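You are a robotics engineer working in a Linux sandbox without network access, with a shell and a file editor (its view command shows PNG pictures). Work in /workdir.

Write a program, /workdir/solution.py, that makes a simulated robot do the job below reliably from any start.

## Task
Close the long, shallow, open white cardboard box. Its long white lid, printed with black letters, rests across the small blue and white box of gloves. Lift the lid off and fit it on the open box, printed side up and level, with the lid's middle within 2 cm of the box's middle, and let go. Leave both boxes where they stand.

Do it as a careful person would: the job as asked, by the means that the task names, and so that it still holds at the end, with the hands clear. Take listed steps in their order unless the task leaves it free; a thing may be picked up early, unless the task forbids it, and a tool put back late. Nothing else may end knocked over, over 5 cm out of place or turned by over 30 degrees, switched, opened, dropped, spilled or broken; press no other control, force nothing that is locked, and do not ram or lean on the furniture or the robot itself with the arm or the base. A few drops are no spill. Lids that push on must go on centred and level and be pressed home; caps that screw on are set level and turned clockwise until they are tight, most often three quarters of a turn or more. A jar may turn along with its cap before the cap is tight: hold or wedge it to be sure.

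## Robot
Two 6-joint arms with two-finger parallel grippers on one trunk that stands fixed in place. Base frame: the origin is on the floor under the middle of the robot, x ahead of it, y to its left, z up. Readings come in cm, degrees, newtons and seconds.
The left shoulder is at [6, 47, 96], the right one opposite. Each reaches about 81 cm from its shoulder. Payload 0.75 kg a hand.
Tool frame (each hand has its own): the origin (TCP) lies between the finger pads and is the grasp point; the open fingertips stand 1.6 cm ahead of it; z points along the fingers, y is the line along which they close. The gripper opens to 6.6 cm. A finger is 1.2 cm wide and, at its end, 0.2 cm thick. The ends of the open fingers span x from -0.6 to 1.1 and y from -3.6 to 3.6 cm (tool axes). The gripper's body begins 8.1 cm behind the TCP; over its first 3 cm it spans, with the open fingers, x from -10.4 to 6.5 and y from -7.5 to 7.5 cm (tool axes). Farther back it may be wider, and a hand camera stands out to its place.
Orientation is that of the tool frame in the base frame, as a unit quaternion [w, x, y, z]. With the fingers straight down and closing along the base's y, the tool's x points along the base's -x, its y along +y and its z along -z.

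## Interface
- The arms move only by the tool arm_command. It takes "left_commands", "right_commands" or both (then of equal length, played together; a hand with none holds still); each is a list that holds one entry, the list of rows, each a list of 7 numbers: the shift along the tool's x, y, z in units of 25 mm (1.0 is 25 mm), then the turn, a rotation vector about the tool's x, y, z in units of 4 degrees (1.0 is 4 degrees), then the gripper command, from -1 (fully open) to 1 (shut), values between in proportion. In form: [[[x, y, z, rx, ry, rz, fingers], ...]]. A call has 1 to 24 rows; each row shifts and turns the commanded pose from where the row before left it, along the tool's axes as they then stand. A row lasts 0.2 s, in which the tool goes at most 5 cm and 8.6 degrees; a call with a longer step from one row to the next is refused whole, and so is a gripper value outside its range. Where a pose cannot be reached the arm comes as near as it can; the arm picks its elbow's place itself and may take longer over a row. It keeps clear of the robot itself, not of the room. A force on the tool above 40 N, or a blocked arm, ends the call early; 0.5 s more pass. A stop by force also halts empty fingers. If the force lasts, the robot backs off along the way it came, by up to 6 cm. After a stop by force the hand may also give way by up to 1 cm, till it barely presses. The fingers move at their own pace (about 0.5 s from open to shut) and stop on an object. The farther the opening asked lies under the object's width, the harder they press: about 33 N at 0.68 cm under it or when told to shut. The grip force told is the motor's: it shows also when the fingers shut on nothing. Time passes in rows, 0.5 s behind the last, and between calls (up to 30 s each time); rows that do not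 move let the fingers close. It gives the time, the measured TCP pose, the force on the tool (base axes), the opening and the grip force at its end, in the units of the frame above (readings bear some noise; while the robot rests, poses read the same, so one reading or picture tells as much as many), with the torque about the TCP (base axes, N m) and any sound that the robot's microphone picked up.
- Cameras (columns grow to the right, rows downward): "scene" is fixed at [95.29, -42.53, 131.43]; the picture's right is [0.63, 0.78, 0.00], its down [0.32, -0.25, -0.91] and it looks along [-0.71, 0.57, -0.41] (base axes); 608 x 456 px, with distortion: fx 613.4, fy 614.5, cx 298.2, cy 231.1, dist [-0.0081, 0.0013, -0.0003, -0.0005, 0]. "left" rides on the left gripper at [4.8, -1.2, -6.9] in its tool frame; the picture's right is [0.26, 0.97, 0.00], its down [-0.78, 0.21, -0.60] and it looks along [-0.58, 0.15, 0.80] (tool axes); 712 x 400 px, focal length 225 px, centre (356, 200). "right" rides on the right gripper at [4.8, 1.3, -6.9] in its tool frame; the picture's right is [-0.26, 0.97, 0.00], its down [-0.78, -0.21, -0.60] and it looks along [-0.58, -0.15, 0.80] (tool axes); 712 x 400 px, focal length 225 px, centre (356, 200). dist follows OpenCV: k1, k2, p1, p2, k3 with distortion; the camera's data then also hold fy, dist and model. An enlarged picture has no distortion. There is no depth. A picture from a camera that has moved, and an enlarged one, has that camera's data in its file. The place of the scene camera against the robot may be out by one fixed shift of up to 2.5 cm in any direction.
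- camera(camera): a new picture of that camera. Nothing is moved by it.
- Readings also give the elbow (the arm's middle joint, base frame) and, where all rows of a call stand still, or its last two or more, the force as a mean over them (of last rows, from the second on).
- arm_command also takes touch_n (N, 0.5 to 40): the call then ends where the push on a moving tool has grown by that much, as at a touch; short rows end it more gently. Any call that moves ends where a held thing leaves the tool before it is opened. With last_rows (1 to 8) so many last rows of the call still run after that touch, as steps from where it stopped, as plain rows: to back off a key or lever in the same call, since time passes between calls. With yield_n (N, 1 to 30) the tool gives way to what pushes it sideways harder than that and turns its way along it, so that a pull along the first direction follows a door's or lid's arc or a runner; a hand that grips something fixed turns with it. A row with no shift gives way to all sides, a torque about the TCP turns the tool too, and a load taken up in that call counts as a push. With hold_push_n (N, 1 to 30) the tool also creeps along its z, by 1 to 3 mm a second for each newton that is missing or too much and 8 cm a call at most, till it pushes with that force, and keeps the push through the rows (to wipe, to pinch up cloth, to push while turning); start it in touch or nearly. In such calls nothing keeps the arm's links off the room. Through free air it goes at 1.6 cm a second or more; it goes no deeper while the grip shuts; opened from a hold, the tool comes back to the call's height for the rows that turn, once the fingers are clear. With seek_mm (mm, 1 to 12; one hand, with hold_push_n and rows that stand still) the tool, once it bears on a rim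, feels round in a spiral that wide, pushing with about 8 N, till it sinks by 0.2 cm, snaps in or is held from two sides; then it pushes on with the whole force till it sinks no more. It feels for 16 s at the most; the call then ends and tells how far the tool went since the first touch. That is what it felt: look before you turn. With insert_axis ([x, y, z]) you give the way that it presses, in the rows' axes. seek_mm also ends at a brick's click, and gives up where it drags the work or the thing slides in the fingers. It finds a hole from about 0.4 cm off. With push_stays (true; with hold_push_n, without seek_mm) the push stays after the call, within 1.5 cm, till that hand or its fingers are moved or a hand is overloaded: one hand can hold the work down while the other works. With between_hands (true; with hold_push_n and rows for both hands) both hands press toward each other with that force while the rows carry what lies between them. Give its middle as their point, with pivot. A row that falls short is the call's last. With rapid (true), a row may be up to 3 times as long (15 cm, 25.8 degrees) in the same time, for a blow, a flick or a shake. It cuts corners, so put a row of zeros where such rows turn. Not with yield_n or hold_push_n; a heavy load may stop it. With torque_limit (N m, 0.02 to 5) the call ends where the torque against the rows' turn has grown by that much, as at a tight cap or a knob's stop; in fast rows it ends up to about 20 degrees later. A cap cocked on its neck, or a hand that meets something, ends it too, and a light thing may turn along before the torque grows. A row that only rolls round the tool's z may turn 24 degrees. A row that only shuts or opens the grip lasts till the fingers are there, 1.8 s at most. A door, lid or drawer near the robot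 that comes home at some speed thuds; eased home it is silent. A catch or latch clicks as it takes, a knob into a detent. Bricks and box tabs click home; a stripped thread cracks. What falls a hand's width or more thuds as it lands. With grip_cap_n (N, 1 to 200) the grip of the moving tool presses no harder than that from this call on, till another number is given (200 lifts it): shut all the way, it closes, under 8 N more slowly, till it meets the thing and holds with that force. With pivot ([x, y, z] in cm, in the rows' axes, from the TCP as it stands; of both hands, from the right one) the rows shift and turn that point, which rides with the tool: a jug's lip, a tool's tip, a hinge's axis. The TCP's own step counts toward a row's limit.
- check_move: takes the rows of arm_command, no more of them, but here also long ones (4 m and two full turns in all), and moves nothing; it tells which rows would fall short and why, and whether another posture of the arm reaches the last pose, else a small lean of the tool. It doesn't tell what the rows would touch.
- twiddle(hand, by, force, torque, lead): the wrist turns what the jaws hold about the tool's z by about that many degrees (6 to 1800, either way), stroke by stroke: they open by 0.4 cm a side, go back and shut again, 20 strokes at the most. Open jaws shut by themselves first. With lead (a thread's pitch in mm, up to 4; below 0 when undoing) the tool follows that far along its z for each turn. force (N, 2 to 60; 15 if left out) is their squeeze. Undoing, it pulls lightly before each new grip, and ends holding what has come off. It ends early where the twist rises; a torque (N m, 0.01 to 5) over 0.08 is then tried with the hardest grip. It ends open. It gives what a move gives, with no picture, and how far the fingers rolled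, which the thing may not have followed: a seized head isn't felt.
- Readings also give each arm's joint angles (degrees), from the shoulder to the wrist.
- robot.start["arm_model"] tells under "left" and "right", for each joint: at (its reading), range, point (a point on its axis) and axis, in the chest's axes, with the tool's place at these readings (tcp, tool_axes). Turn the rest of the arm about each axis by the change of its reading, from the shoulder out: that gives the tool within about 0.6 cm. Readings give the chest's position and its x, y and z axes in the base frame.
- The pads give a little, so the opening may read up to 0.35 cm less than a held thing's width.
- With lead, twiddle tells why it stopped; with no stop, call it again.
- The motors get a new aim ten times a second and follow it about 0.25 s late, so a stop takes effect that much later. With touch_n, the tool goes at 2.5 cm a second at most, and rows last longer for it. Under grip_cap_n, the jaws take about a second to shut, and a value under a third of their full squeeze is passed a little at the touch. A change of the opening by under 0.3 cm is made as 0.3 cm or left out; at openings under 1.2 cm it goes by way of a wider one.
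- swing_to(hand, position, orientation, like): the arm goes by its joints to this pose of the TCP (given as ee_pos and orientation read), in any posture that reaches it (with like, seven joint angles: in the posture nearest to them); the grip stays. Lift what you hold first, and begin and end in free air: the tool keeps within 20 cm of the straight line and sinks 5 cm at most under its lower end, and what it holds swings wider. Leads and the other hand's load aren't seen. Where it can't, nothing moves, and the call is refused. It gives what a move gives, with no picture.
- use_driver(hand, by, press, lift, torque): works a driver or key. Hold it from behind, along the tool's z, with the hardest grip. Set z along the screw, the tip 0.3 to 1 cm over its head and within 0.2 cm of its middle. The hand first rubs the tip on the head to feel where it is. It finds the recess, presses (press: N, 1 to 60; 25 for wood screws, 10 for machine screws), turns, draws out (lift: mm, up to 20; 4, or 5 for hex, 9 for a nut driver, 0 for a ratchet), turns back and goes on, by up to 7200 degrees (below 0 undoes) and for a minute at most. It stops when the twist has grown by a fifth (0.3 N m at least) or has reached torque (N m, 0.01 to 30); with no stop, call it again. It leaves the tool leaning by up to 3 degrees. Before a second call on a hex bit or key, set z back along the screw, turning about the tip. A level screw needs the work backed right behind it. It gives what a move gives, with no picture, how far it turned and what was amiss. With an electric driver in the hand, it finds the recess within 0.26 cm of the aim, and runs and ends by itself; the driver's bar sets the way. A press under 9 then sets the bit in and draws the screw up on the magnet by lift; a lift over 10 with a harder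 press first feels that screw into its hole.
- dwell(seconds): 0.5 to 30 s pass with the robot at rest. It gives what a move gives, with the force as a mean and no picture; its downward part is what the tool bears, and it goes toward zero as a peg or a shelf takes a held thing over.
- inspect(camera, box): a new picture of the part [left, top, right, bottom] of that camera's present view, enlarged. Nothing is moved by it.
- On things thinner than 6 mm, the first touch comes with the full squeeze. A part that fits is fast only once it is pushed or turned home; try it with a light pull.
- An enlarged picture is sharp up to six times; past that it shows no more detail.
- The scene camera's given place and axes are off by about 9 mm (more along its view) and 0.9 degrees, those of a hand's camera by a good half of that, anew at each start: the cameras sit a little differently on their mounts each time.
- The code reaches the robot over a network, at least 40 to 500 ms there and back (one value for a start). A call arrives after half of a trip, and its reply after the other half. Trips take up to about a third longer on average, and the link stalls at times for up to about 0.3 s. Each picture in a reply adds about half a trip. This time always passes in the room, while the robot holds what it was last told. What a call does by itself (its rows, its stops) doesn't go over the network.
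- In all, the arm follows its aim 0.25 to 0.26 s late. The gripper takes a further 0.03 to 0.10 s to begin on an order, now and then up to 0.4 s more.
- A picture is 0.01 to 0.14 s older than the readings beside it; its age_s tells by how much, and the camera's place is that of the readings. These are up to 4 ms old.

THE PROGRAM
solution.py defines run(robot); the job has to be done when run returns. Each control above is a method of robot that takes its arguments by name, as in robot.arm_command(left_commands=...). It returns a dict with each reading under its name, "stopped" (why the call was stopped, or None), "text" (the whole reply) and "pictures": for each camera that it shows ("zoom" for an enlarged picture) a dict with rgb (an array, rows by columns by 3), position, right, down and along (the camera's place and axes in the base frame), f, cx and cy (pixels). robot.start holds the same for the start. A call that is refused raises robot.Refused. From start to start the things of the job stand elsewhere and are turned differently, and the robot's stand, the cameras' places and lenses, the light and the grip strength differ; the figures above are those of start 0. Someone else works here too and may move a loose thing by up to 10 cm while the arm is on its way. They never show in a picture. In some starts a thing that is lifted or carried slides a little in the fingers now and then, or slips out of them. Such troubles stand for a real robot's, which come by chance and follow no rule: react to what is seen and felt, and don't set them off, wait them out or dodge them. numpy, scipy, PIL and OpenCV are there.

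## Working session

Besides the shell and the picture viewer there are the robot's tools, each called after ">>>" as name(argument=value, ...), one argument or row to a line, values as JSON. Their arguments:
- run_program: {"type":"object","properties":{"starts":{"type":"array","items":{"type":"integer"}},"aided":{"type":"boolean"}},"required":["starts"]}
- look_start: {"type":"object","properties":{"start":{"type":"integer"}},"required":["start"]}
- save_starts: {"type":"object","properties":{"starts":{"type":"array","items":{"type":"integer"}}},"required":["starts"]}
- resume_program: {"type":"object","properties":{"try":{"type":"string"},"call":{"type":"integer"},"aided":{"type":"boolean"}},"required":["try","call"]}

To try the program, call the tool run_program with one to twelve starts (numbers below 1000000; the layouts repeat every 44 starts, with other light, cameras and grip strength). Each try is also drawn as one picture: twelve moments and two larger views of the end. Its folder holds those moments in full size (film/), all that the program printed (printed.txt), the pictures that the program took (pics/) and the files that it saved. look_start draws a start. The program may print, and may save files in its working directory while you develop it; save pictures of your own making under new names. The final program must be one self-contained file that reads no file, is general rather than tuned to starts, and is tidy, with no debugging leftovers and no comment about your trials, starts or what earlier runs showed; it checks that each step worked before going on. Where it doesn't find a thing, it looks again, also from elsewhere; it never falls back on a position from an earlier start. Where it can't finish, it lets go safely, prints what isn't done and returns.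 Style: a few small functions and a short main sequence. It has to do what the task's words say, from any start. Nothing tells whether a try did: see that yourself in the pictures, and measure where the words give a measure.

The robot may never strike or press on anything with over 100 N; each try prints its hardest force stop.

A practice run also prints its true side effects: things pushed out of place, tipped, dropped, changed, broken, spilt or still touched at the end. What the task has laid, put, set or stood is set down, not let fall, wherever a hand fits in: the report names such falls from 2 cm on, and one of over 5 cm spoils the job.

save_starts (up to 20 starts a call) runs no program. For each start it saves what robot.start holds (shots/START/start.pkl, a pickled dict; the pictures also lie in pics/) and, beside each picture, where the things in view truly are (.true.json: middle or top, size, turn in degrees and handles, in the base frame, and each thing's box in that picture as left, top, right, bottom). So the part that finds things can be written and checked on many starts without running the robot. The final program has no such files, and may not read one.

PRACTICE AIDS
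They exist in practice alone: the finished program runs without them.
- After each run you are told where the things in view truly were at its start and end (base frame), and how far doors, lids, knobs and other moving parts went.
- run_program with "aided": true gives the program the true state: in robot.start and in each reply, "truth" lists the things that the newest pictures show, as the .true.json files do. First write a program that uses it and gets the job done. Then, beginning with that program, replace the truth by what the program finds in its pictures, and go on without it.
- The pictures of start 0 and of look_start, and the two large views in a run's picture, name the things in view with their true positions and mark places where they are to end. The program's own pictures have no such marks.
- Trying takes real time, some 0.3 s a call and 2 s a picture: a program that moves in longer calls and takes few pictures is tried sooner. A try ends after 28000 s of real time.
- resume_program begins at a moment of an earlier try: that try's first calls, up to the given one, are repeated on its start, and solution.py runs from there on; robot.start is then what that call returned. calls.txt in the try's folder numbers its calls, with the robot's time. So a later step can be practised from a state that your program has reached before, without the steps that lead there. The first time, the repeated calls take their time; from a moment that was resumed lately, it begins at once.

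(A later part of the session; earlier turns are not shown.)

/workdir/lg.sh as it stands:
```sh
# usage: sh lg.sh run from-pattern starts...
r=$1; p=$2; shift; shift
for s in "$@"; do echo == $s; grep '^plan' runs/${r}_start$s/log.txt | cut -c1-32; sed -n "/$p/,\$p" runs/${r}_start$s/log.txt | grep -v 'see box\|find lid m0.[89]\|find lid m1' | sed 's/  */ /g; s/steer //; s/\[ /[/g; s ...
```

>>> run_program(
  starts=[73,75,45,47,52,55,61,62,65,67,69,72],
  aided=true,
)

```text
start 73: the program ran to its end; ended at 161 s after 116 calls; force stops 0; side effects: none; picture: runs/045_start73/film.png
truly, at the start (base frame, cm): chart paper box lid middle [54.0, -9.7, 98.2], turned 0.0 degrees; chart paper box middle [58.6, 16.2, 91.6], turned -178.0 degrees; box of nitrile gloves middle [54.0, -9.7, 93.3], turned -90.0 degrees
truly, at the end (base frame, cm): chart paper box lid middle [57.5, 16.6, 91.9], turned 3.0 degrees; chart paper box middle [57.5, 16.6, 91.6], turned -177.0 degrees; box of nitrile gloves middle [54.0, -9.7, 93.3], turned -90.0 degrees; warming bath return hose middle [67.3, 38.0, 128.3]; steel bath lid middle [56.5, 51.0, 120.7], turned -90.0 degrees
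truly, parts that move: centrifuge lid turns from 0 (shut) to 100 (open) degrees: -0 at the start, -0 to -0 on the way, -0 at the end; centrifuge speed knob turns from 0 (shut) to 270 (open) degrees: 0 at the start, 0 to 0 on the way, 0 at the end; centrifuge power button slides from 0 (shut) to 2 (open) mm: -0 at the start, -0 to -0 on the way, -0 at the end

start 75: the program ran to its end; ended at 147 s after 92 calls; force stops 0; side effects: none; picture: runs/045_start75/film.png
truly, at the start (base frame, cm): chart paper box lid middle [44.0, 6.5, 98.2], turned 0.0 degrees; chart paper box middle [54.4, 31.3, 91.6], turned -178.0 degrees; centrifuge speed knob middle [48.1, -46.0, 93.2], turned to 0.0 degrees (shut 0.0, open 270.0); centrifuge power button middle [48.7, -51.4, 92.6], slid to -0.0 (shut 0.0, open 0.2); box of nitrile gloves middle [44.0, 6.5, 93.3], turned -90.0 degrees; centrifuge lid middle [62.9, -43.0, 107.6], turned to -0.0 degrees (shut 0.0, open 100.0); steel bath lid middle [46.5, 61.0, 120.7], turned -90.0 degrees; warming bath return hose middle [57.3, 48.0, 128.3]; centrifuge middle [63.2, -43.0, 98.0], turned -90.0 degrees
truly, at the end (base frame, cm): chart paper box lid middle [53.9, 31.0, 91.9], turned 5.0 degrees; chart paper box middle [53.8, 31.1, 91.6], turned -175.0 degrees; box of nitrile gloves middle [44.0, 6.5, 93.3], turned -90.0 degrees; warming bath return hose middle [57.3, 48.0, 128.3]; steel bath lid middle [46.5, 61.0, 120.7], turned -90.0 degrees
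truly, parts that move: centrifuge speed knob turns from 0 (shut) to 270 (open) degrees: 0 at the start, 0 to 0 on the way, 0 at the end; centrifuge power button slides from 0 (shut) to 2 (open) mm: -0 at the start, -0 to -0 on the way, -0 at the end; centrifuge lid turns from 0 (shut) to 100 (open) degrees: -0 at the start, -0 to -0 on the way, -0 at the end

start 45: the program ran to its end; ended at 155 s after 93 calls; force stops 0; side effects: none; picture: runs/045_start45/film.png
truly, at the start (base frame, cm): chart paper box lid middle [49.0, -12.0, 98.2], turned 0.0 degrees; chart paper box middle [45.3, 19.5, 91.6], turned 13.0 degrees; centrifuge power button middle [53.7, -61.4, 92.6], slid to -0.0 (shut 0.0, open 0.2); centrifuge speed knob middle [53.0, -56.0, 93.2], turned to 0.0 degrees (shut 0.0, open 270.0); centrifuge lid middle [67.9, -53.0, 107.6], turned to -0.0 degrees (shut 0.0, open 100.0); box of nitrile gloves middle [49.0, -12.0, 93.3], turned -90.0 degrees; centrifuge middle [68.2, -53.0, 98.0], turned -90.0 degrees
truly, at the end (base frame, cm): chart paper box lid middle [45.4, 19.4, 91.9], turned 14.0 degrees; chart paper box middle [45.3, 19.4, 91.6], turned 14.0 degrees; box of nitrile gloves middle [49.0, -12.0, 93.3], turned -90.0 degrees
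truly, parts that move: centrifuge power button slides from 0 (shut) to 2 (open) mm: -0 at the start, -0 to -0 on the way, -0 at the end; centrifuge speed knob turns from 0 (shut) to 270 (open) degrees: 0 at the start, 0 to 0 on the way, 0 at the end; centrifuge lid turns from 0 (shut) to 100 (open) degrees: -0 at the start, -0 to -0 on the way, -0 at the end

start 47: the program ran to its end; ended at 153 s after 100 calls; force stops 0; side effects: none; picture: runs/045_start47/film.png
truly, at the start (base frame, cm): chart paper box lid middle [44.3, -13.0, 98.2], turned 0.0 degrees; chart paper box middle [52.2, 20.0, 91.6], turned 28.0 degrees; box of nitrile gloves middle [44.3, -13.0, 93.3], turned -90.0 degrees; centrifuge lid middle [67.9, -48.0, 107.6], turned to -0.0 degrees (shut 0.0, open 100.0); centrifuge middle [68.2, -48.0, 98.0], turned -90.0 degrees
truly, at the end (base frame, cm): chart paper box lid middle [52.4, 20.4, 91.9], turned 30.0 degrees; chart paper box middle [52.3, 20.4, 91.6], turned 30.0 degrees; box of nitrile gloves middle [44.3, -13.0, 93.3], turned -90.0 degrees
truly, parts that move: centrifuge lid turns from 0 (shut) to 100 (open) degrees: -0 at the start, -0 to -0 on the way, -0 at the end; centrifuge speed knob turns from 0 (shut) to 270 (open) degrees: 0 at the start, 0 to 0 on the way, 0 at the end; centrifuge power button slides from 0 (shut) to 2 (open) mm: -0 at the start, -0 to -0 on the way, -0 at the end

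start 52: the program ran to its end; ended at 141 s after 95 calls; force stops 0; side effects: none; picture: runs/045_start52/film.png
truly, at the start (base frame, cm): chart paper box lid middle [49.0, -9.8, 98.2], turned 0.0 degrees; chart paper box middle [44.2, 17.5, 91.6], turned 8.0 degrees; box of nitrile gloves middle [49.0, -9.8, 93.3], turned -90.0 degrees; centrifuge lid middle [67.9, -48.0, 107.6], turned to -0.0 degrees (shut 0.0, open 100.0); centrifuge middle [68.2, -48.0, 98.0], turned -90.0 degrees
truly, at the end (base frame, cm): chart paper box lid middle [43.6, 17.6, 91.9], turned 10.0 degrees; chart paper box middle [43.5, 17.5, 91.6], turned 10.0 degrees; box of nitrile gloves middle [49.0, -9.8, 93.3], turned -90.0 degrees
truly, parts that move: centrifuge lid turns from 0 (shut) to 100 (open) degrees: -0 at the start, -0 to -0 on the way, -0 at the end

start 55: the program ran to its end; ended at 134 s after 84 calls; force stops 0; side effects: none; picture: runs/045_start55/film.png
truly, at the start (base frame, cm): chart paper box lid middle [62.3, -13.0, 98.2], turned 0.0 degrees; chart paper box middle [49.6, 11.2, 91.6], turned 1.0 degrees; centrifuge power button middle [53.7, -56.4, 92.6], slid to -0.0 (shut 0.0, open 0.2); centrifuge speed knob middle [53.1, -51.0, 93.2], turned to 0.0 degrees (shut 0.0, open 270.0); centrifuge lid middle [67.9, -48.0, 107.6], turned to -0.0 degrees (shut 0.0, open 100.0); centrifuge middle [68.2, -48.0, 98.0], turned -90.0 degrees
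truly, at the end (base frame, cm): chart paper box lid middle [49.8, 11.6, 91.9], turned 3.0 degrees; chart paper box middle [49.7, 11.7, 91.6], turned 3.0 degrees
truly, parts that move: centrifuge power button slides from 0 (shut) to 2 (open) mm: -0 at the start, -0 to -0 on the way, -0 at the end; centrifuge speed knob turns from 0 (shut) to 270 (open) degrees: 0 at the start, 0 to 0 on the way, 0 at the end; centrifuge lid turns from 0 (shut) to 100 (open) degrees: -0 at the start, -0 to -0 on the way, -0 at the end

start 61: the program ran to its end; ended at 220 s after 301 calls; force stops 0; side effects: none; picture: runs/045_start61/film.png
truly, at the start (base frame, cm): chart paper box lid middle [54.8, -8.0, 98.2], turned 0.0 degrees; chart paper box middle [64.1, 12.4, 91.6], turned -174.0 degrees; box of nitrile gloves middle [54.8, -8.0, 93.3], turned -90.0 degrees
truly, at the end (base frame, cm): chart paper box lid middle [62.7, 12.5, 91.9], turned 8.0 degrees; chart paper box middle [62.6, 12.4, 91.6], turned -172.0 degrees; box of nitrile gloves middle [54.8, -8.0, 93.3], turned -90.0 degrees; centrifuge lid middle [67.9, -43.0, 107.6], turned to -0.0 degrees (shut 0.0, open 100.0); centrifuge middle [68.2, -43.0, 98.0], turned -90.0 degrees
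truly, parts that move: centrifuge lid turns from 0 (shut) to 100 (open) degrees: -0 at the start, -0 to -0 on the way, -0 at the end; centrifuge power button slides from 0 (shut) to 2 (open) mm: -0 at the start, -0 to -0 on the way, -0 at the end

start 62: the program ran to its end; ended at 212 s after 126 calls; force stops 0; side effects: none; picture: runs/045_start62/film.png
truly, at the start (base frame, cm): chart paper box lid middle [49.0, -20.8, 98.2], turned 0.0 degrees; chart paper box middle [46.0, 15.5, 91.6], turned 80.0 degrees; box of nitrile gloves middle [49.0, -20.8, 93.3], turned -90.0 degrees; centrifuge lid middle [67.9, -48.0, 107.6], turned to -0.0 degrees (shut 0.0, open 100.0)
truly, at the end (base frame, cm): chart paper box lid middle [45.9, 16.2, 91.9], turned 81.0 degrees; chart paper box middle [45.9, 16.1, 91.6], turned 81.0 degrees; box of nitrile gloves middle [49.0, -20.8, 93.3], turned -90.0 degrees; warming bath return hose middle [62.3, 43.0, 128.3]; steel bath lid middle [51.5, 56.0, 120.7], turned -90.0 degrees
truly, parts that move: centrifuge lid turns from 0 (shut) to 100 (open) degrees: -0 at the start, -0 to -0 on the way, -0 at the end; centrifuge speed knob turns from 0 (shut) to 270 (open) degrees: 0 at the start, 0 to 0 on the way, 0 at the end; centrifuge power button slides from 0 (shut) to 2 (open) mm: -0 at the start, -0 to -0 on the way, -0 at the end

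start 65: the program ran to its end; ended at 184 s after 138 calls; force stops 0; side effects: none; picture: runs/045_start65/film.png
truly, at the start (base frame, cm): chart paper box lid middle [49.0, -10.3, 98.2], turned 0.0 degrees; chart paper box middle [60.9, 16.4, 91.6], turned 11.0 degrees; centrifuge power button middle [53.7, -61.4, 92.6], slid to -0.0 (shut 0.0, open 0.2); box of nitrile gloves middle [49.0, -10.3, 93.3], turned -90.0 degrees; centrifuge lid middle [67.9, -53.0, 107.6], turned to -0.0 degrees (shut 0.0, open 100.0); centrifuge middle [68.2, -53.0, 98.0], turned -90.0 degrees
truly, at the end (base frame, cm): chart paper box lid middle [59.3, 16.6, 91.9], turned 12.0 degrees; chart paper box middle [59.2, 16.6, 91.6], turned 12.0 degrees; box of nitrile gloves middle [49.0, -10.3, 93.3], turned -90.0 degrees; warming bath return hose middle [62.3, 38.0, 128.3]; warming bath cord middle [84.2, 16.7, 114.8]; steel bath lid middle [51.5, 51.0, 120.7], turned -90.0 degrees
truly, parts that move: centrifuge power button slides from 0 (shut) to 2 (open) mm: -0 at the start, -0 to -0 on the way, -0 at the end; centrifuge lid turns from 0 (shut) to 100 (open) degrees: -0 at the start, -0 to -0 on the way, -0 at the end

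start 67: the program ran to its end; ended at 173 s after 110 calls; force stops 0; side effects: none; picture: runs/045_start67/film.png
truly, at the start (base frame, cm): chart paper box lid middle [49.0, -8.4, 98.2], turned 0.0 degrees; chart paper box middle [53.6, 18.7, 91.6], turned -5.0 degrees; box of nitrile gloves middle [49.0, -8.4, 93.3], turned -90.0 degrees
truly, at the end (base frame, cm): chart paper box lid middle [52.4, 18.9, 91.9], turned -2.0 degrees; chart paper box middle [52.3, 18.9, 91.6], turned -2.0 degrees; box of nitrile gloves middle [49.0, -8.4, 93.3], turned -90.0 degrees; steel bath lid middle [51.5, 56.0, 120.7], turned -90.0 degrees; warming bath return hose middle [62.3, 43.0, 128.3]
truly, parts that move: centrifuge lid turns from 0 (shut) to 100 (open) degrees: -0 at the start, -0 to -0 on the way, -0 at the end

start 69: the program ran to its end; ended at 168 s after 117 calls; force stops 0; side effects: none; picture: runs/045_start69/film.png
truly, at the start (base frame, cm): chart paper box lid middle [44.0, 0.4, 98.2], turned 0.0 degrees; chart paper box middle [35.8, 31.3, 91.6], turned 164.0 degrees; centrifuge speed knob middle [48.1, -46.0, 93.2], turned to 0.0 degrees (shut 0.0, open 270.0); centrifuge power button middle [48.7, -51.4, 92.6], slid to -0.0 (shut 0.0, open 0.2); centrifuge lid middle [62.9, -43.0, 107.6], turned to -0.0 degrees (shut 0.0, open 100.0); centrifuge middle [63.2, -43.0, 98.0], turned -90.0 degrees; warming bath return hose middle [57.3, 48.0, 128.3]; steel bath lid middle [46.5, 61.0, 120.7], turned -90.0 degrees; box of nitrile gloves middle [44.0, 0.4, 93.3], turned -90.0 degrees; warming bath cord middle [79.2, 26.7, 114.8]
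truly, at the end (base frame, cm): chart paper box lid middle [35.7, 31.8, 91.9], turned -14.0 degrees; chart paper box middle [35.6, 31.8, 91.6], turned 166.0 degrees; box of nitrile gloves middle [44.0, 0.4, 93.3], turned -90.0 degrees
truly, parts that move: centrifuge speed knob turns from 0 (shut) to 270 (open) degrees: 0 at the start, 0 to 0 on the way, 0 at the end; centrifuge power button slides from 0 (shut) to 2 (open) mm: -0 at the start, -0 to -0 on the way, -0 at the end; centrifuge lid turns from 0 (shut) to 100 (open) degrees: -0 at the start, -0 to -0 on the way, -0 at the end

start 72: the program ran to its end; ended at 209 s after 141 calls; force stops 0; side effects: none; picture: runs/045_start72/film.png
truly, at the start (base frame, cm): chart paper box lid middle [64.9, -18.0, 98.2], turned 0.0 degrees; chart paper box middle [62.7, 13.4, 91.6], turned -28.0 degrees; box of nitrile gloves middle [64.9, -18.0, 93.3], turned -90.0 degrees
truly, at the end (base frame, cm): chart paper box lid middle [61.8, 14.5, 91.9], turned -26.0 degrees; chart paper box middle [61.8, 14.6, 91.6], turned -26.0 degrees; steel bath lid middle [56.5, 51.0, 120.7], turned -90.0 degrees; warming bath return hose middle [67.3, 38.0, 128.3]; box of nitrile gloves middle [64.9, -18.0, 93.3], turned -90.0 degrees
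truly, parts that move: centrifuge lid turns from 0 (shut) to 100 (open) degrees: -0 at the start, -0 to -0 on the way, -0 at the end; centrifuge power button slides from 0 (shut) to 2 (open) mm: -0 at the start, -0 to -0 on the way, -0 at the end; centrifuge speed knob turns from 0 (shut) to 270 (open) degrees: 0 at the start, 0 to 0 on the way, 0 at the end
```

```bash
cd /workdir; sh lg.sh 045 plan 61 | cut -c1-170 | head -80; cat runs/045_*/printed.txt; for s in 73 75 45 47 52 55 61 62 65 67 69 72; do echo $s $(grep -c '^end' runs/045_start$s/log.txt) $(grep -c 'steer' runs/045_start$s/log.txt) $(grep '^plan' runs/045_start$s/log.txt | cut -c1-36); done
```

```text
== 61
plan left ((0, -15, -1), -20) [5
plan left ((0, 0, 1), 0) [55.35 
plan left ((0, -15, -1), -20) [54.98 -8.11 99.57] ypr -0.1 -0.0 -0.0 [63.72 12.21 91.76] ypr 6.2 -0.0 -0.0
19 fingers m0.95 [-0.18 0.1 -0.06] ypr 0.0 -0.2 -0.1
22 near m0.74 v0.00 off [-0.06 0.15 -0.3] ypr -0.5 -1.0 0.4
23 near m0.65 v0.00 off [-0.01 0.24 0.03] ypr 0.5 0.5 0.5
24 near m0.70 v0.00 off [0.04 -0.08 -0.03] ypr 1.3 0.5 0.1
pinched 68.4 [37.47 -8.11 98.06] s3 w 3.15 20.8 L[54.8 -8.0 98.3] y0 t0 z[96.5 100.1] B[64.1 12.4] y-174.0
set back 77.8 [39.24 -0.3 98.24] s5 w 3.15 21.3 L[55.3 -6.4 98.5] y-20 t2 z[96.3 100.6] B[64.1 12.4] y-174.0
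left 83.3 [35.35 2.9 116.35] s5 w 6.59 0.1 L[55.2 -6.4 98.2] y-20 t0 z[96.6 99.9] B[64.1 12.4] y-174.0
plan left ((0, 0, 1), 0) [55.35 -6.03 99.57] ypr -20.1 -0.0 -0.0 [63.72 12.21 91.76] ypr 6.2 -0.0 -0.0
25 fingers m0.94 [-0.12 -0.18 -0.15] ypr -0.0 -0.1 0.1
28 near m0.76 v0.00 off [0. -0.84 0.25] ypr 0.5 2.4 0.0
29 near m0.79 v0.00 off [-0.14 0.04 -0.18] ypr 0.6 0.0 -0.2
pinched 102.7 [38.98 -1.1 98.75] s5 w 3.33 21.1 L[55.2 -6.4 98.4] y-20 t1 z[96.3 100.6] B[64.1 12.4] y-174.0
30 find box m0.85 sat0.16 [64.41 11.52 91.69] ypr 6.2 -1.3 -3.0 
31 find box m0.85 sat0.17 [64.4 11.46 91.69] ypr 6.3 -1.2 -3.1 
32 find box m0.81 sat0.24 [64.37 11.55 91.57] ypr 6.4 -1.5 -2.9 
33 find box m0.81 sat0.19 [64.38 11.47 91.63] ypr 6.3 -1.3 -3.1 
lifted 114.4 [38.91 -1.12 101.8] s2 w 3.22 18.8 L[55.3 -6.4 101.5] y-20 t1 z[99.4 103.5] B[64.1 12.4] y-174.0
36 find lid m0.67 sat0.56 [61.86 10.53 99.37] ypr 6.2 0.4 -4.0 off [-0.94 1.24 -1.72]
37 find lid m0.73 sat0.61 [61.63 10.48 99.41] ypr 6.2 0.4 -4.3 off [-1.18 1.21 -1.69]
38 find lid m0.79 sat0.56 [61.65 10.44 99.5] ypr 6.2 0.3 -4.6 off [-1.16 1.16 -1.62]
 far [-2.09 -2.84 3.81] near [-2.09 -2.78 3.99] -0.1 0.3 -4.6 gap 3.48 w 3.22 bite 2.6 L[62.2 9.5 98.8] y5 t5 z[96.5 101.2] B[64.1 12.4] y-174.0
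 far [-0.89 -3.44 6.17] near [-0.88 -3.5 5.54] 0.1 -1.0 -0.8 gap 0.40 w 3.22 bite 2.5 L[63.4 8.9 100.7] y6 t1 z[98.6 102.8] B[64.1 12.4] y-174.0
 far [0.84 -1.65 4.81] near [0.87 -2.49 5.93] 1.3 1.8 7.3 gap 0.43 w 3.18 bite 2.6 L[65.1 10.2 100.2] y7 t7 z[97.3 103.2] B[64.1 12.4] y-174.0
stands match=0.93 in_view=0.2
 far [1.08 -1.3 2.9] near [1.28 -2.54 6.52] 2.0 5.8 6.7 gap 0.15 w 3.18 bite 2.5 L[65.5 10.5 99.5] y8 t9 z[95.3 103.6] B[64.1 12.4] y-174.0
 far [0.63 -1. 0.69] near [0.88 -2.21 4.74] 2.0 6.5 7.1 gap 0.63 w 3.18 bite 2.5 L[65.1 10.7 97.5] y7 t9 z[93.1 101.9] B[64.1 12.4] y-174.0
 far [0.64 -0.99 0.65] near [0.89 -2.22 4.71] 2.0 6.5 7.3 gap 0.68 w 3.18 bite 2.5 L[65.1 10.7 97.5] y7 t10 z[93.1 101.9] B[64.1 12.4] y-174.0
 far [0.69 -0.86 1.12] near [0.92 -2.14 4.94] 2.1 6.1 7.7 gap 0.26 w 3.18 bite 2.5 L[65.1 10.8 97.8] y8 t10 z[93.5 102.2] B[64.1 12.4] y-174.0
 far [0.52 -0.56 0.47] near [0.76 -1.84 4.36] 2.0 6.3 6.2 gap 0.36 w 3.18 bite 2.5 L[64.9 11.2 97.2] y8 t9 z[93.0 101.4] B[64.1 12.4] y-174.0
 far [-0.25 0.52 -1.64] near [-0.02 -0.3 2.38] 1.3 6.4 7.2 gap 0.58 w 3.18 bite 2.6 L[64.1 12.3 95.2] y7 t9 z[90.8 99.6] B[63.8 12.6] y-174.0
50 find lid m0.71 sat0.53 [63.55 11.58 97.09] ypr 8.3 7.8 4.8 off [-0.34 -1.67 1.63]
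51 find lid m0.76 sat0.50 [63.36 13.6 95.41] ypr 8.0 7.5 0.8 off [0. 0.32 -0.13]
52 find lid m0.79 sat0.44 [63.36 13.57 95.47] ypr 8.1 7.6 0.6 off [-0.01 0.26 -0.04]
 far [-0.63 0.95 -2.49] near [-0.3 -0.17 2.25] 1.8 7.6 0.6 gap 0.38 w 3.18 bite 2.6 L[63.7 12.7 94.8] y7 t8 z[90.8 98.8] B[63.4 12.7] y-173.0
54 find lid m0.71 sat0.51 [63.31 13.59 95.18] ypr 8.0 8.9 1.2 off [-0.45 -0.09 0.02]
56 find lid m0.75 sat0.45 [63.32 13.55 95.31] ypr 8.1 9.1 0.7 off [-0.47 -0.2 0.22]
57 find lid m0.77 sat0.39 [63.31 13.45 95.41] ypr 8.3 9.4 0.4 off [-0.52 -0.36 0.41]
opened -0.5 156.0 [46.94 9.69 99.77] s8 w 6.59 0.3 L[63.6 12.7 94.6] y8 t9 z[90.2 99.1] B[63.3 12.6] y-173.0
tilt 164.0 [46.93 9.64 98.99] s8 w 6.59 0.3 L[63.6 12.7 94.2] y8 t8 z[90.2 98.3] B[63.2 12.6] y-173.0
tilt 167.2 [47.24 9.67 98.88] s22 w 6.59 0.3 L[63.1 12.5 94.3] y8 t8 z[90.2 98.5] B[62.7 12.5] y-172.0
tilt 170.2 [46.85 9.62 98.89] s32 w 6.59 0.4 L[62.7 12.4 94.4] y8 t9 z[90.2 98.7] B[62.3 12.4] y-172.0
tilt 173.3 [46.16 9.82 98.24] s45 w 6.59 0.0 L[62.8 12.4 93.4] y8 t5 z[90.2 96.6] B[62.3 12.4] y-172.0
tilt 175.9 [44.28 9.66 98.29] s45 w 6.59 0.0 L[62.8 12.4 93.4] y8 t5 z[90.2 96.6] B[62.3 12.4] y-172.0
58 find lid m0.73 sat0.58 [62.07 13.05 94.33] ypr 8.7 4.9 -0.1 off [-1.72 -0.76 -0.02]
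59 find lid m0.75 sat0.54 [62.09 12.76 94.63] ypr 9.0 5.5 0.1 off [-1.76 -1.16 0.46]
end [-1.01 -0.88 1.68] ypr 3.7 6.5 13.5 L[62.8 12.4 93.4] y8 t5 z[90.2 96.6] B[62.3 12.4] y-172.0
squarest hold=(0, 0, 1) margin=31.767399467648936
62 near m0.70 v0.00 off [0.16 -0.98 -0.61] ypr -1.3 0.8 -0.0
before 190.9 [46.77 9.86 95.31] s43 w 6.59 0.0 L[62.8 12.4 93.4] y8 t5 z[90.2 96.6] B[62.3 12.4] y-172.0
touch 192.2 [46.69 10.07 95.01] s42 w 6.59 0.8 L[62.8 12.5 93.3] y8 t5 z[90.2 96.5] B[62.3 12.4] y-172.0
closed 198.2 [46.68 10.07 95.06] s42 w 6.22 6.0 L[62.6 12.4 93.3] y8 t5 z[90.2 96.5] B[62.2 12.4] y-172.0
rock 206.7 [45.3 10.18 93.82] s32 w 4.22 0.0 L[62.7 12.5 91.9] y8 t0 z[90.2 93.5] B[62.6 12.4] y-172.0
away 213.6 [41.85 9.56 96.84] s31 w 6.59 0.1 L[62.7 12.5 91.9] y8 t0 z[90.2 93.5] B[62.6 12.4] y-172.0
end [-1.28 0.13 0.36] ypr 2.2 0.1 0.1 L[62.7 12.5 91.9] y8 t0 z[90.2 93.5] B[62.6 12.4] y-172.0
73 2 10 plan left ((0, -30, -1), -20) [53.26 plan left ((0, 0, 1), 0) [53.58 -7.2
75 2 10 plan left ((0, 15, 1), 0) [ 45.53
45 2 9 plan left ((0, -30, -1), 0) [ 50.35
47 2 10 plan left ((0, -45, -1), 0) [ 44.93
52 2 9 plan left ((0, -30, -1), 0) [ 49.
55 2 8 plan right ((0, 30, 1), 0) [ 63.45 -
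61 2 10 plan left ((0, -15, -1), -20) [54.98 plan left ((0, 0, 1), 0) [55.35 -6.0
62 3 12 plan right ((0, -45, -1), 0) [ 48.37
65 2 10 plan right ((0, 0, -1), -20) [ 48.8 plan left ((0, 0, -1), 0) [49.17 -8.
67 2 10 plan left ((0, -30, -1), -20) [49.43 plan left ((0, 0, -1), 0) [49.83 -6.
69 2 8 plan left ((0, 0, 1), -35) [45.1 0 plan left ((0, 60, 1), 0) [46.3 4.
72 2 22 plan right ((0, 30, 1), -35) [ 64.13 plan left ((-3, 15, 1), 0) [ 65.16 -
```

```bash
cd /workdir; sh lg.sh 045 lifted 72 62 | cut -c1-170 | head -120
```

```text
== 72
plan right ((0, 30, 1), -35) [ 6
plan left ((-3, 15, 1), 0) [ 65.
lifted 92.6 [50.76 -5.57 100.94] s3 w 3.18 23.7 L[66.0 -14.7 102.7] y-35 t4 z[99.8 105.6] B[62.7 13.4] y-28.0
 far [-1.43 -7.12 8.82] near [-1.36 -5.84 6.98] -2.0 -2.9 2.5 gap 4.61 w 3.18 bite 2.2 L[58.3 8.4 102.8] y-30 t4 z[99.9 105.7] B[62.7 13.4] y-28.0
 far [-0.99 -3.33 6.77] near [-0.97 -3.4 5.63] 0.1 -1.8 -0.3 gap 0.40 w 3.18 bite 2.2 L[60.2 10.9 101.0] y-28 t2 z[98.7 103.3] B[62.7 13.4] y-28.0
 far [0.86 -1.28 4.89] near [0.89 -2.42 5.93] 1.8 1.7 7.7 gap 0.20 w 3.18 bite 2.3 L[62.5 11.1 100.3] y-26 t8 z[97.3 103.3] B[62.7 13.4] y-28.0
stands match=0.62 in_view=0.48
 far [1.09 -0.78 2.31] near [1.35 -2.33 6.35] 2.5 6.5 6.9 gap 0.69 w 3.18 bite 2.4 L[63.1 11.1 99.2] y-25 t10 z[94.7 103.6] B[62.7 13.4] y-28.0
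 far [0.71 -0.79 0.51] near [0.99 -2.2 4.79] 2.3 6.9 6.6 gap 0.85 w 3.18 bite 2.3 L[62.8 11.4 97.4] y-25 t10 z[92.9 102.0] B[62.7 13.4] y-28.0
 far [0.78 -1.17 0.85] near [1.01 -2.19 4.7] 1.6 6.2 7.9 gap 0.61 w 3.18 bite 2.3 L[62.7 11.2 97.7] y-26 t10 z[93.3 102.1] B[62.7 13.4] y-28.0
 far [0.84 -0.62 1.29] near [1.05 -2.08 4.97] 2.3 5.9 6.7 gap 0.36 w 3.18 bite 2.3 L[62.9 11.4 98.0] y-25 t9 z[93.7 102.2] B[62.7 13.4] y-28.0
 far [0.37 -0.52 -0.22] near [0.61 -1.74 3.8] 2.0 6.4 7.6 gap 0.69 w 3.18 bite 2.3 L[62.6 11.9 96.7] y-26 t10 z[92.2 101.1] B[62.7 13.4] y-28.0
 far [0.38 -0.33 -0.31] near [0.63 -1.57 3.76] 2.0 6.5 7.3 gap 0.75 w 3.18 bite 2.3 L[62.7 12.0 96.6] y-26 t10 z[92.2 101.1] B[62.7 13.4] y-28.0
 far [-0.01 -0.03 -0.81] near [0.19 -0.88 2.93] 1.4 6.0 6.3 gap 0.99 w 3.18 bite 2.3 L[62.6 12.7 95.9] y-26 t9 z[91.7 100.1] B[62.6 13.5] y-27.0
 far [-0.12 0.1 -0.13] near [0.01 -0.14 2.87] 0.4 4.8 0.2 gap 2.30 w 3.22 bite 2.2 L[62.7 13.3 96.2] y-27 t5 z[93.1 99.4] B[62.6 13.6] y-27.0
 far [0.28 -0.65 4.66] near [0.32 -1.73 5.91] 1.7 2.0 6.7 gap 0.18 w 3.22 bite 2.3 L[62.3 12.0 100.2] y-26 t7 z[97.2 103.1] B[62.6 13.6] y-27.0
 far [-0.88 -3.6 5.32] near [-0.88 -3.5 5.15] -0.1 -0.3 -0.4 gap 1.20 w 3.22 bite 2.2 L[60.2 10.7 100.1] y-28 t0 z[98.3 101.9] B[62.6 13.6] y-27.0
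33 find box m0.77 sat0.00 [62.83 13.54 93.49] ypr -26.0 -2.3 0.1 
34 find box m0.70 sat0.00 [62.83 13.56 93.49] ypr -25.9 -2.3 0.2 
 far [-0.45 -3.89 6.44] near [-0.44 -3.75 5.8] -0.2 -1.0 -0.4 gap 0.64 w 3.22 bite 2.3 L[60.3 10.6 101.0] y-27 t1 z[98.9 103.1] B[62.6 13.6] y-27.0
 far [0.86 -1.07 5.28] near [0.9 -2.46 6.09] 2.2 1.3 7.3 gap 0.54 w 3.18 bite 2.4 L[62.4 11.5 100.6] y-25 t7 z[97.8 103.4] B[62.6 13.6] y-27.0
stands match=0.66 in_view=0.48
 far [1.04 -0.88 2.31] near [1.3 -2.42 6.34] 2.5 6.5 7.2 gap 0.63 w 3.18 bite 2.4 L[62.8 11.3 99.1] y-25 t10 z[94.7 103.6] B[62.6 13.6] y-27.0
 far [0.84 -1.15 0.94] near [1.08 -2.26 4.94] 1.8 6.4 7.9 gap 0.52 w 3.18 bite 2.4 L[62.6 11.4 97.8] y-25 t10 z[93.4 102.3] B[62.6 13.6] y-27.0
 far [0.74 -1. 0.84] near [0.99 -2.25 4.86] 2.0 6.4 6.3 gap 0.52 w 3.18 bite 2.4 L[62.6 11.5 97.7] y-25 t9 z[93.4 102.0] B[62.6 13.6] y-27.0
 far [0.68 -0.42 1.44] near [0.91 -2.02 5.09] 2.6 5.8 6.6 gap 0.59 w 3.18 bite 2.4 L[62.7 11.9 98.1] y-25 t9 z[93.9 102.3] B[62.6 13.6] y-27.0
 far [0.51 -0.9 0.2] near [0.72 -1.88 3.96] 1.6 6.0 7.9 gap 0.57 w 3.18 bite 2.4 L[62.4 11.8 96.9] y-26 t10 z[92.6 101.3] B[62.6 13.6] y-27.0
 far [-0.14 0.55 -1.41] near [0.09 -0.52 2.47] 1.7 6.2 6.2 gap 0.40 w 3.18 bite 2.4 L[62.5 13.4 95.4] y-25 t9 z[91.1 99.6] B[62.5 13.9] y-26.0
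 far [-0.67 1.05 -2.84] near [-0.3 -0.19 2.15] 2.0 8.0 1.0 gap 0.78 w 3.18 bite 2.4 L[62.4 14.1 94.5] y-25 t8 z[90.3 98.7] B[62.2 14.2] y-25.0
opened -0.2 157.8 [45.6 20.49 98.38] s13 w 6.59 0.2 L[62.1 14.3 94.5] y-26 t9 z[90.2 98.8] B[61.8 14.5] y-26.0
tilt 159.9 [45.59 20.49 98.16] s14 w 6.59 0.1 L[62.1 14.3 94.4] y-26 t8 z[90.2 98.6] B[61.8 14.5] y-26.0
tilt 162.8 [45.57 20.66 98.13] s22 w 6.59 0.0 L[61.7 14.5 94.4] y-26 t8 z[90.2 98.7] B[61.4 14.7] y-26.0
tilt 164.6 [45.25 21.11 97.82] s32 w 6.59 0.0 L[61.6 14.8 94.3] y-27 t8 z[90.2 98.4] B[61.3 14.9] y-26.0
tilt 167.8 [44.96 21.48 97.49] s45 w 6.59 0.1 L[61.7 14.7 93.4] y-27 t5 z[90.2 96.6] B[61.3 14.9] y-26.0
tilt 169.3 [43.17 22.31 97.31] s45 w 6.59 0.1 L[61.7 14.7 93.4] y-27 t5 z[90.2 96.6] B[61.3 14.9] y-26.0
end [-1.1 0.63 1.82] ypr 0.7 5.3 -0.6 L[61.7 14.7 93.4] y-27 t5 z[90.2 96.6] B[61.3 14.9] y-26.0
squarest hold=(0, 15, 1) margin=28.529084221687953
47 near m0.63 v0.00 off [0.67 -0.37 0.26] ypr 1.5 -2.5 0.1
before 180.7 [46.21 22.42 94.9] s45 w 6.59 0.0 L[61.7 14.7 93.4] y-27 t5 z[90.2 96.6] B[61.3 14.9] y-26.0
touch 182.1 [46.21 22.42 94.5] s44 w 6.59 0.4 L[61.7 14.7 93.4] y-27 t5 z[90.2 96.5] B[61.3 14.9] y-26.0
closed 188.1 [46.23 22.37 94.54] s43 w 6.36 6.0 L[61.6 14.7 93.3] y-26 t5 z[90.2 96.5] B[61.3 14.8] y-26.0
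rock 197.2 [45.21 22.9 93.59] s34 w 4.4 0.0 L[61.8 14.5 91.9] y-26 t0 z[90.2 93.5] B[61.8 14.6] y-26.0
away 203.2 [41.93 23.39 96.58] s34 w 6.59 0.0 L[61.8 14.5 91.9] y-26 t0 z[90.2 93.5] B[61.8 14.6] y-26.0
end [-0.96 0.51 0.33] ypr 1.1 0.4 -0.7 L[61.8 14.5 91.9] y-26 t0 z[90.2 93.5] B[61.8 14.6] y-26.0
== 62
plan right ((0, -45, -1), 0) [ 4
lifted 74.7 [32.05 -20.3 102.17] s-1 w 3.16 28.6 L[49.0 -20.4 102.4] y1 t3 z[99.7 105.2] B[46.0 15.5] y80.0
 far [-1.44 -2.98 4.97] near [-1.41 -4.16 6.03] 1.9 1.7 -0.8 gap 1.77 w 3.12 bite 1.9 L[49.3 13.5 100.4] y81 t2 z[98.0 102.7] B[46.0 15.5] y80.0
 far [0.96 -0.45 4.8] near [1.02 -2.09 6.15] 2.6 2.2 6.5 gap 0.87 w 3.12 bite 1.9 L[47.7 16.2 100.3] y82 t7 z[97.2 103.4] B[46.0 15.5] y80.0
stands match=0.69 in_view=0.55
 far [0.98 -0.24 3.93] near [1.16 -2.67 6.52] 3.9 4.1 9.3 gap 1.67 w 3.12 bite 1.8 L[47.9 16.4 100.1] y83 t10 z[96.0 104.1] B[46.0 15.5] y80.0
 far [0.85 -0.22 2.67] near [1.14 -2.74 6.44] 4.1 6.0 8.6 gap 1.03 w 3.08 bite 1.8 L[47.9 16.3 99.4] y83 t11 z[94.8 103.9] B[46.0 15.5] y80.0
 far [0.85 -0.25 2.66] near [1.14 -2.69 6.5] 3.9 6.2 8.0 gap 1.01 w 3.08 bite 1.8 L[47.9 16.3 99.4] y83 t10 z[94.9 103.9] B[46.0 15.5] y80.0
 far [0.76 -0.33 1.22] near [1. -2.07 5.] 2.8 6.1 7.5 gap 0.63 w 3.08 bite 1.9 L[47.6 16.3 98.0] y82 t10 z[93.6 102.4] B[46.0 15.5] y80.0
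 far [0.76 -0.3 1.1] near [1.01 -2.11 4.96] 2.9 6.2 7.3 gap 0.69 w 3.08 bite 1.9 L[47.6 16.3 97.9] y82 t10 z[93.5 102.4] B[46.0 15.5] y80.0
 far [0.72 -0.29 1.1] near [0.99 -2.16 5.03] 3.0 6.3 7.3 gap 0.70 w 3.08 bite 1.9 L[47.6 16.3 97.9] y82 t10 z[93.4 102.4] B[46.0 15.5] y80.0
 far [0.49 0.02 -0.49] near [0.79 -1.38 3.92] 2.3 7.1 6.5 gap 1.08 w 3.08 bite 2.0 L[47.0 16.2 96.6] y82 t10 z[92.0 101.2] B[46.0 15.5] y80.0
 far [0.35 -0.71 -0.01] near [0.59 -1.77 3.94] 1.7 6.3 7.1 gap 0.50 w 3.08 bite 1.9 L[47.6 15.8 96.8] y81 t9 z[92.4 101.2] B[46.0 15.5] y80.0
 far [-0.3 0.66 -1.07] near [-0.08 -0.46 2.74] 1.8 6.1 7.0 gap 0.25 w 3.08 bite 2.0 L[46.2 15.4 95.7] y81 t9 z[91.3 100.0] B[45.7 15.3] y81.0
 far [-0.59 1.01 -2.27] near [-0.26 -0.31 2.42] 2.1 7.5 0.5 gap 0.16 w 3.08 bite 2.1 L[45.7 15.3 94.9] y82 t8 z[90.8 98.9] B[45.6 15.0] y81.0
opened -0.7 114.5 [43.24 -0.56 100.16] s1 w 6.55 0.1 L[45.8 15.5 94.8] y81 t10 z[90.1 99.5] B[45.6 15.0] y81.0
tilt 118.2 [43.25 -0.52 99.63] s1 w 6.47 0.1 L[45.8 15.5 94.6] y81 t9 z[90.1 99.0] B[45.6 15.0] y81.0
tilt 122.2 [44.23 -0.62 99.16] s22 w 6.55 0.0 L[45.7 15.5 94.8] y81 t10 z[90.1 99.5] B[45.6 15.0] y81.0
tilt 125.5 [44.55 -1.15 99.25] s32 w 6.55 0.3 L[45.7 15.8 94.7] y81 t9 z[90.1 99.3] B[45.6 15.0] y81.0
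tilt 129.2 [45.02 -2. 98.52] s45 w 6.55 0.1 L[45.8 15.9 93.4] y81 t5 z[90.1 96.6] B[45.6 15.0] y81.0
tilt 132.0 [44.66 -4.09 98.38] s45 w 6.55 0.1 L[45.8 15.9 93.4] y81 t5 z[90.1 96.6] B[45.6 15.0] y81.0
end [0.55 0.38 1.81] ypr 1.2 5.0 0.2 L[45.8 15.9 93.4] y81 t5 z[90.1 96.6] B[45.6 15.0] y81.0
squarest hold=(0, -22.5, -1) margin=14.507200395035916
39 near m0.43 v0.00 off [0.52 -0.03 -0.08] ypr -1.7 -1.4 -0.4
before 144.0 [41.96 -0.41 95.21] s41 w 6.55 0.1 L[45.9 16.2 93.3] y81 t5 z[90.1 96.6] B[45.7 15.3] y81.0
touch 145.6 [41.89 -0.44 94.75] s41 w 6.59 0.9 L[45.9 16.2 93.3] y81 t5 z[90.1 96.5] B[45.7 15.4] y81.0
closed 151.7 [41.9 -0.39 94.8] s41 w 6.32 5.1 L[45.9 16.2 93.3] y81 t5 z[90.1 96.5] B[45.7 15.4] y81.0
rock 160.4 [41.56 -0.63 94.59] s34 w 6.16 4.9 L[45.8 15.4 93.3] y81 t5 z[90.2 96.5] B[45.8 15.1] y81.0
away 168.6 [39.94 -2.29 99.51] s31 w 6.55 0.1 L[45.9 16.2 93.4] y81 t5 z[90.2 96.6] B[45.8 15.6] y81.0
end [0.77 0.26 1.82] ypr 1.5 4.8 0.2 L[45.9 16.2 93.4] y81 t5 z[90.2 96.6] B[45.8 15.6] y81.0
squarest hold=(0, -45, -1) margin=4.679669622719584
42 near m0.59 v0.00 off [0.19 -0.25 0.73] ypr -0.6 -2.5 -1.4
before 180.9 [42.26 0.18 95.43] s31 w 6.55 0.4 L[45.9 16.2 93.4] y81 t5 z[90.2 96.6] B[45.8 15.6] y81.0
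touch 182.5 [42.17 0.15 95.21] s30 w 6.59 1.3 L[45.9 16.1 93.3] y81 t5 z[90.2 96.5] B[45.8 15.5] y81.0
closed 188.6 [42.18 0.18 95.25] s30 w 6.36 6.4 L[45.9 16.1 93.3] y81 t5 z[90.1 96.5] B[45.8 15.6] y81.0
rock 197.9 [41.76 -0.79 93.6] s27 w 4.17 0.0 L[45.9 16.2 91.9] y81 t0 z[90.2 93.5] B[45.9 16.1] y81.0
away 205.7 [38.54 -2.52 96.64] s26 w 6.59 0.0 L[45.9 16.2 91.9] y81 t0 z[90.2 93.5] B[45.9 16.1] y81.0
end [0.64 0.33 0.36] ypr 1.5 -0.1 0.3 L[45.9 16.2 91.9] y81 t0 z[90.2 93.5] B[45.9 16.1] y81.0
```

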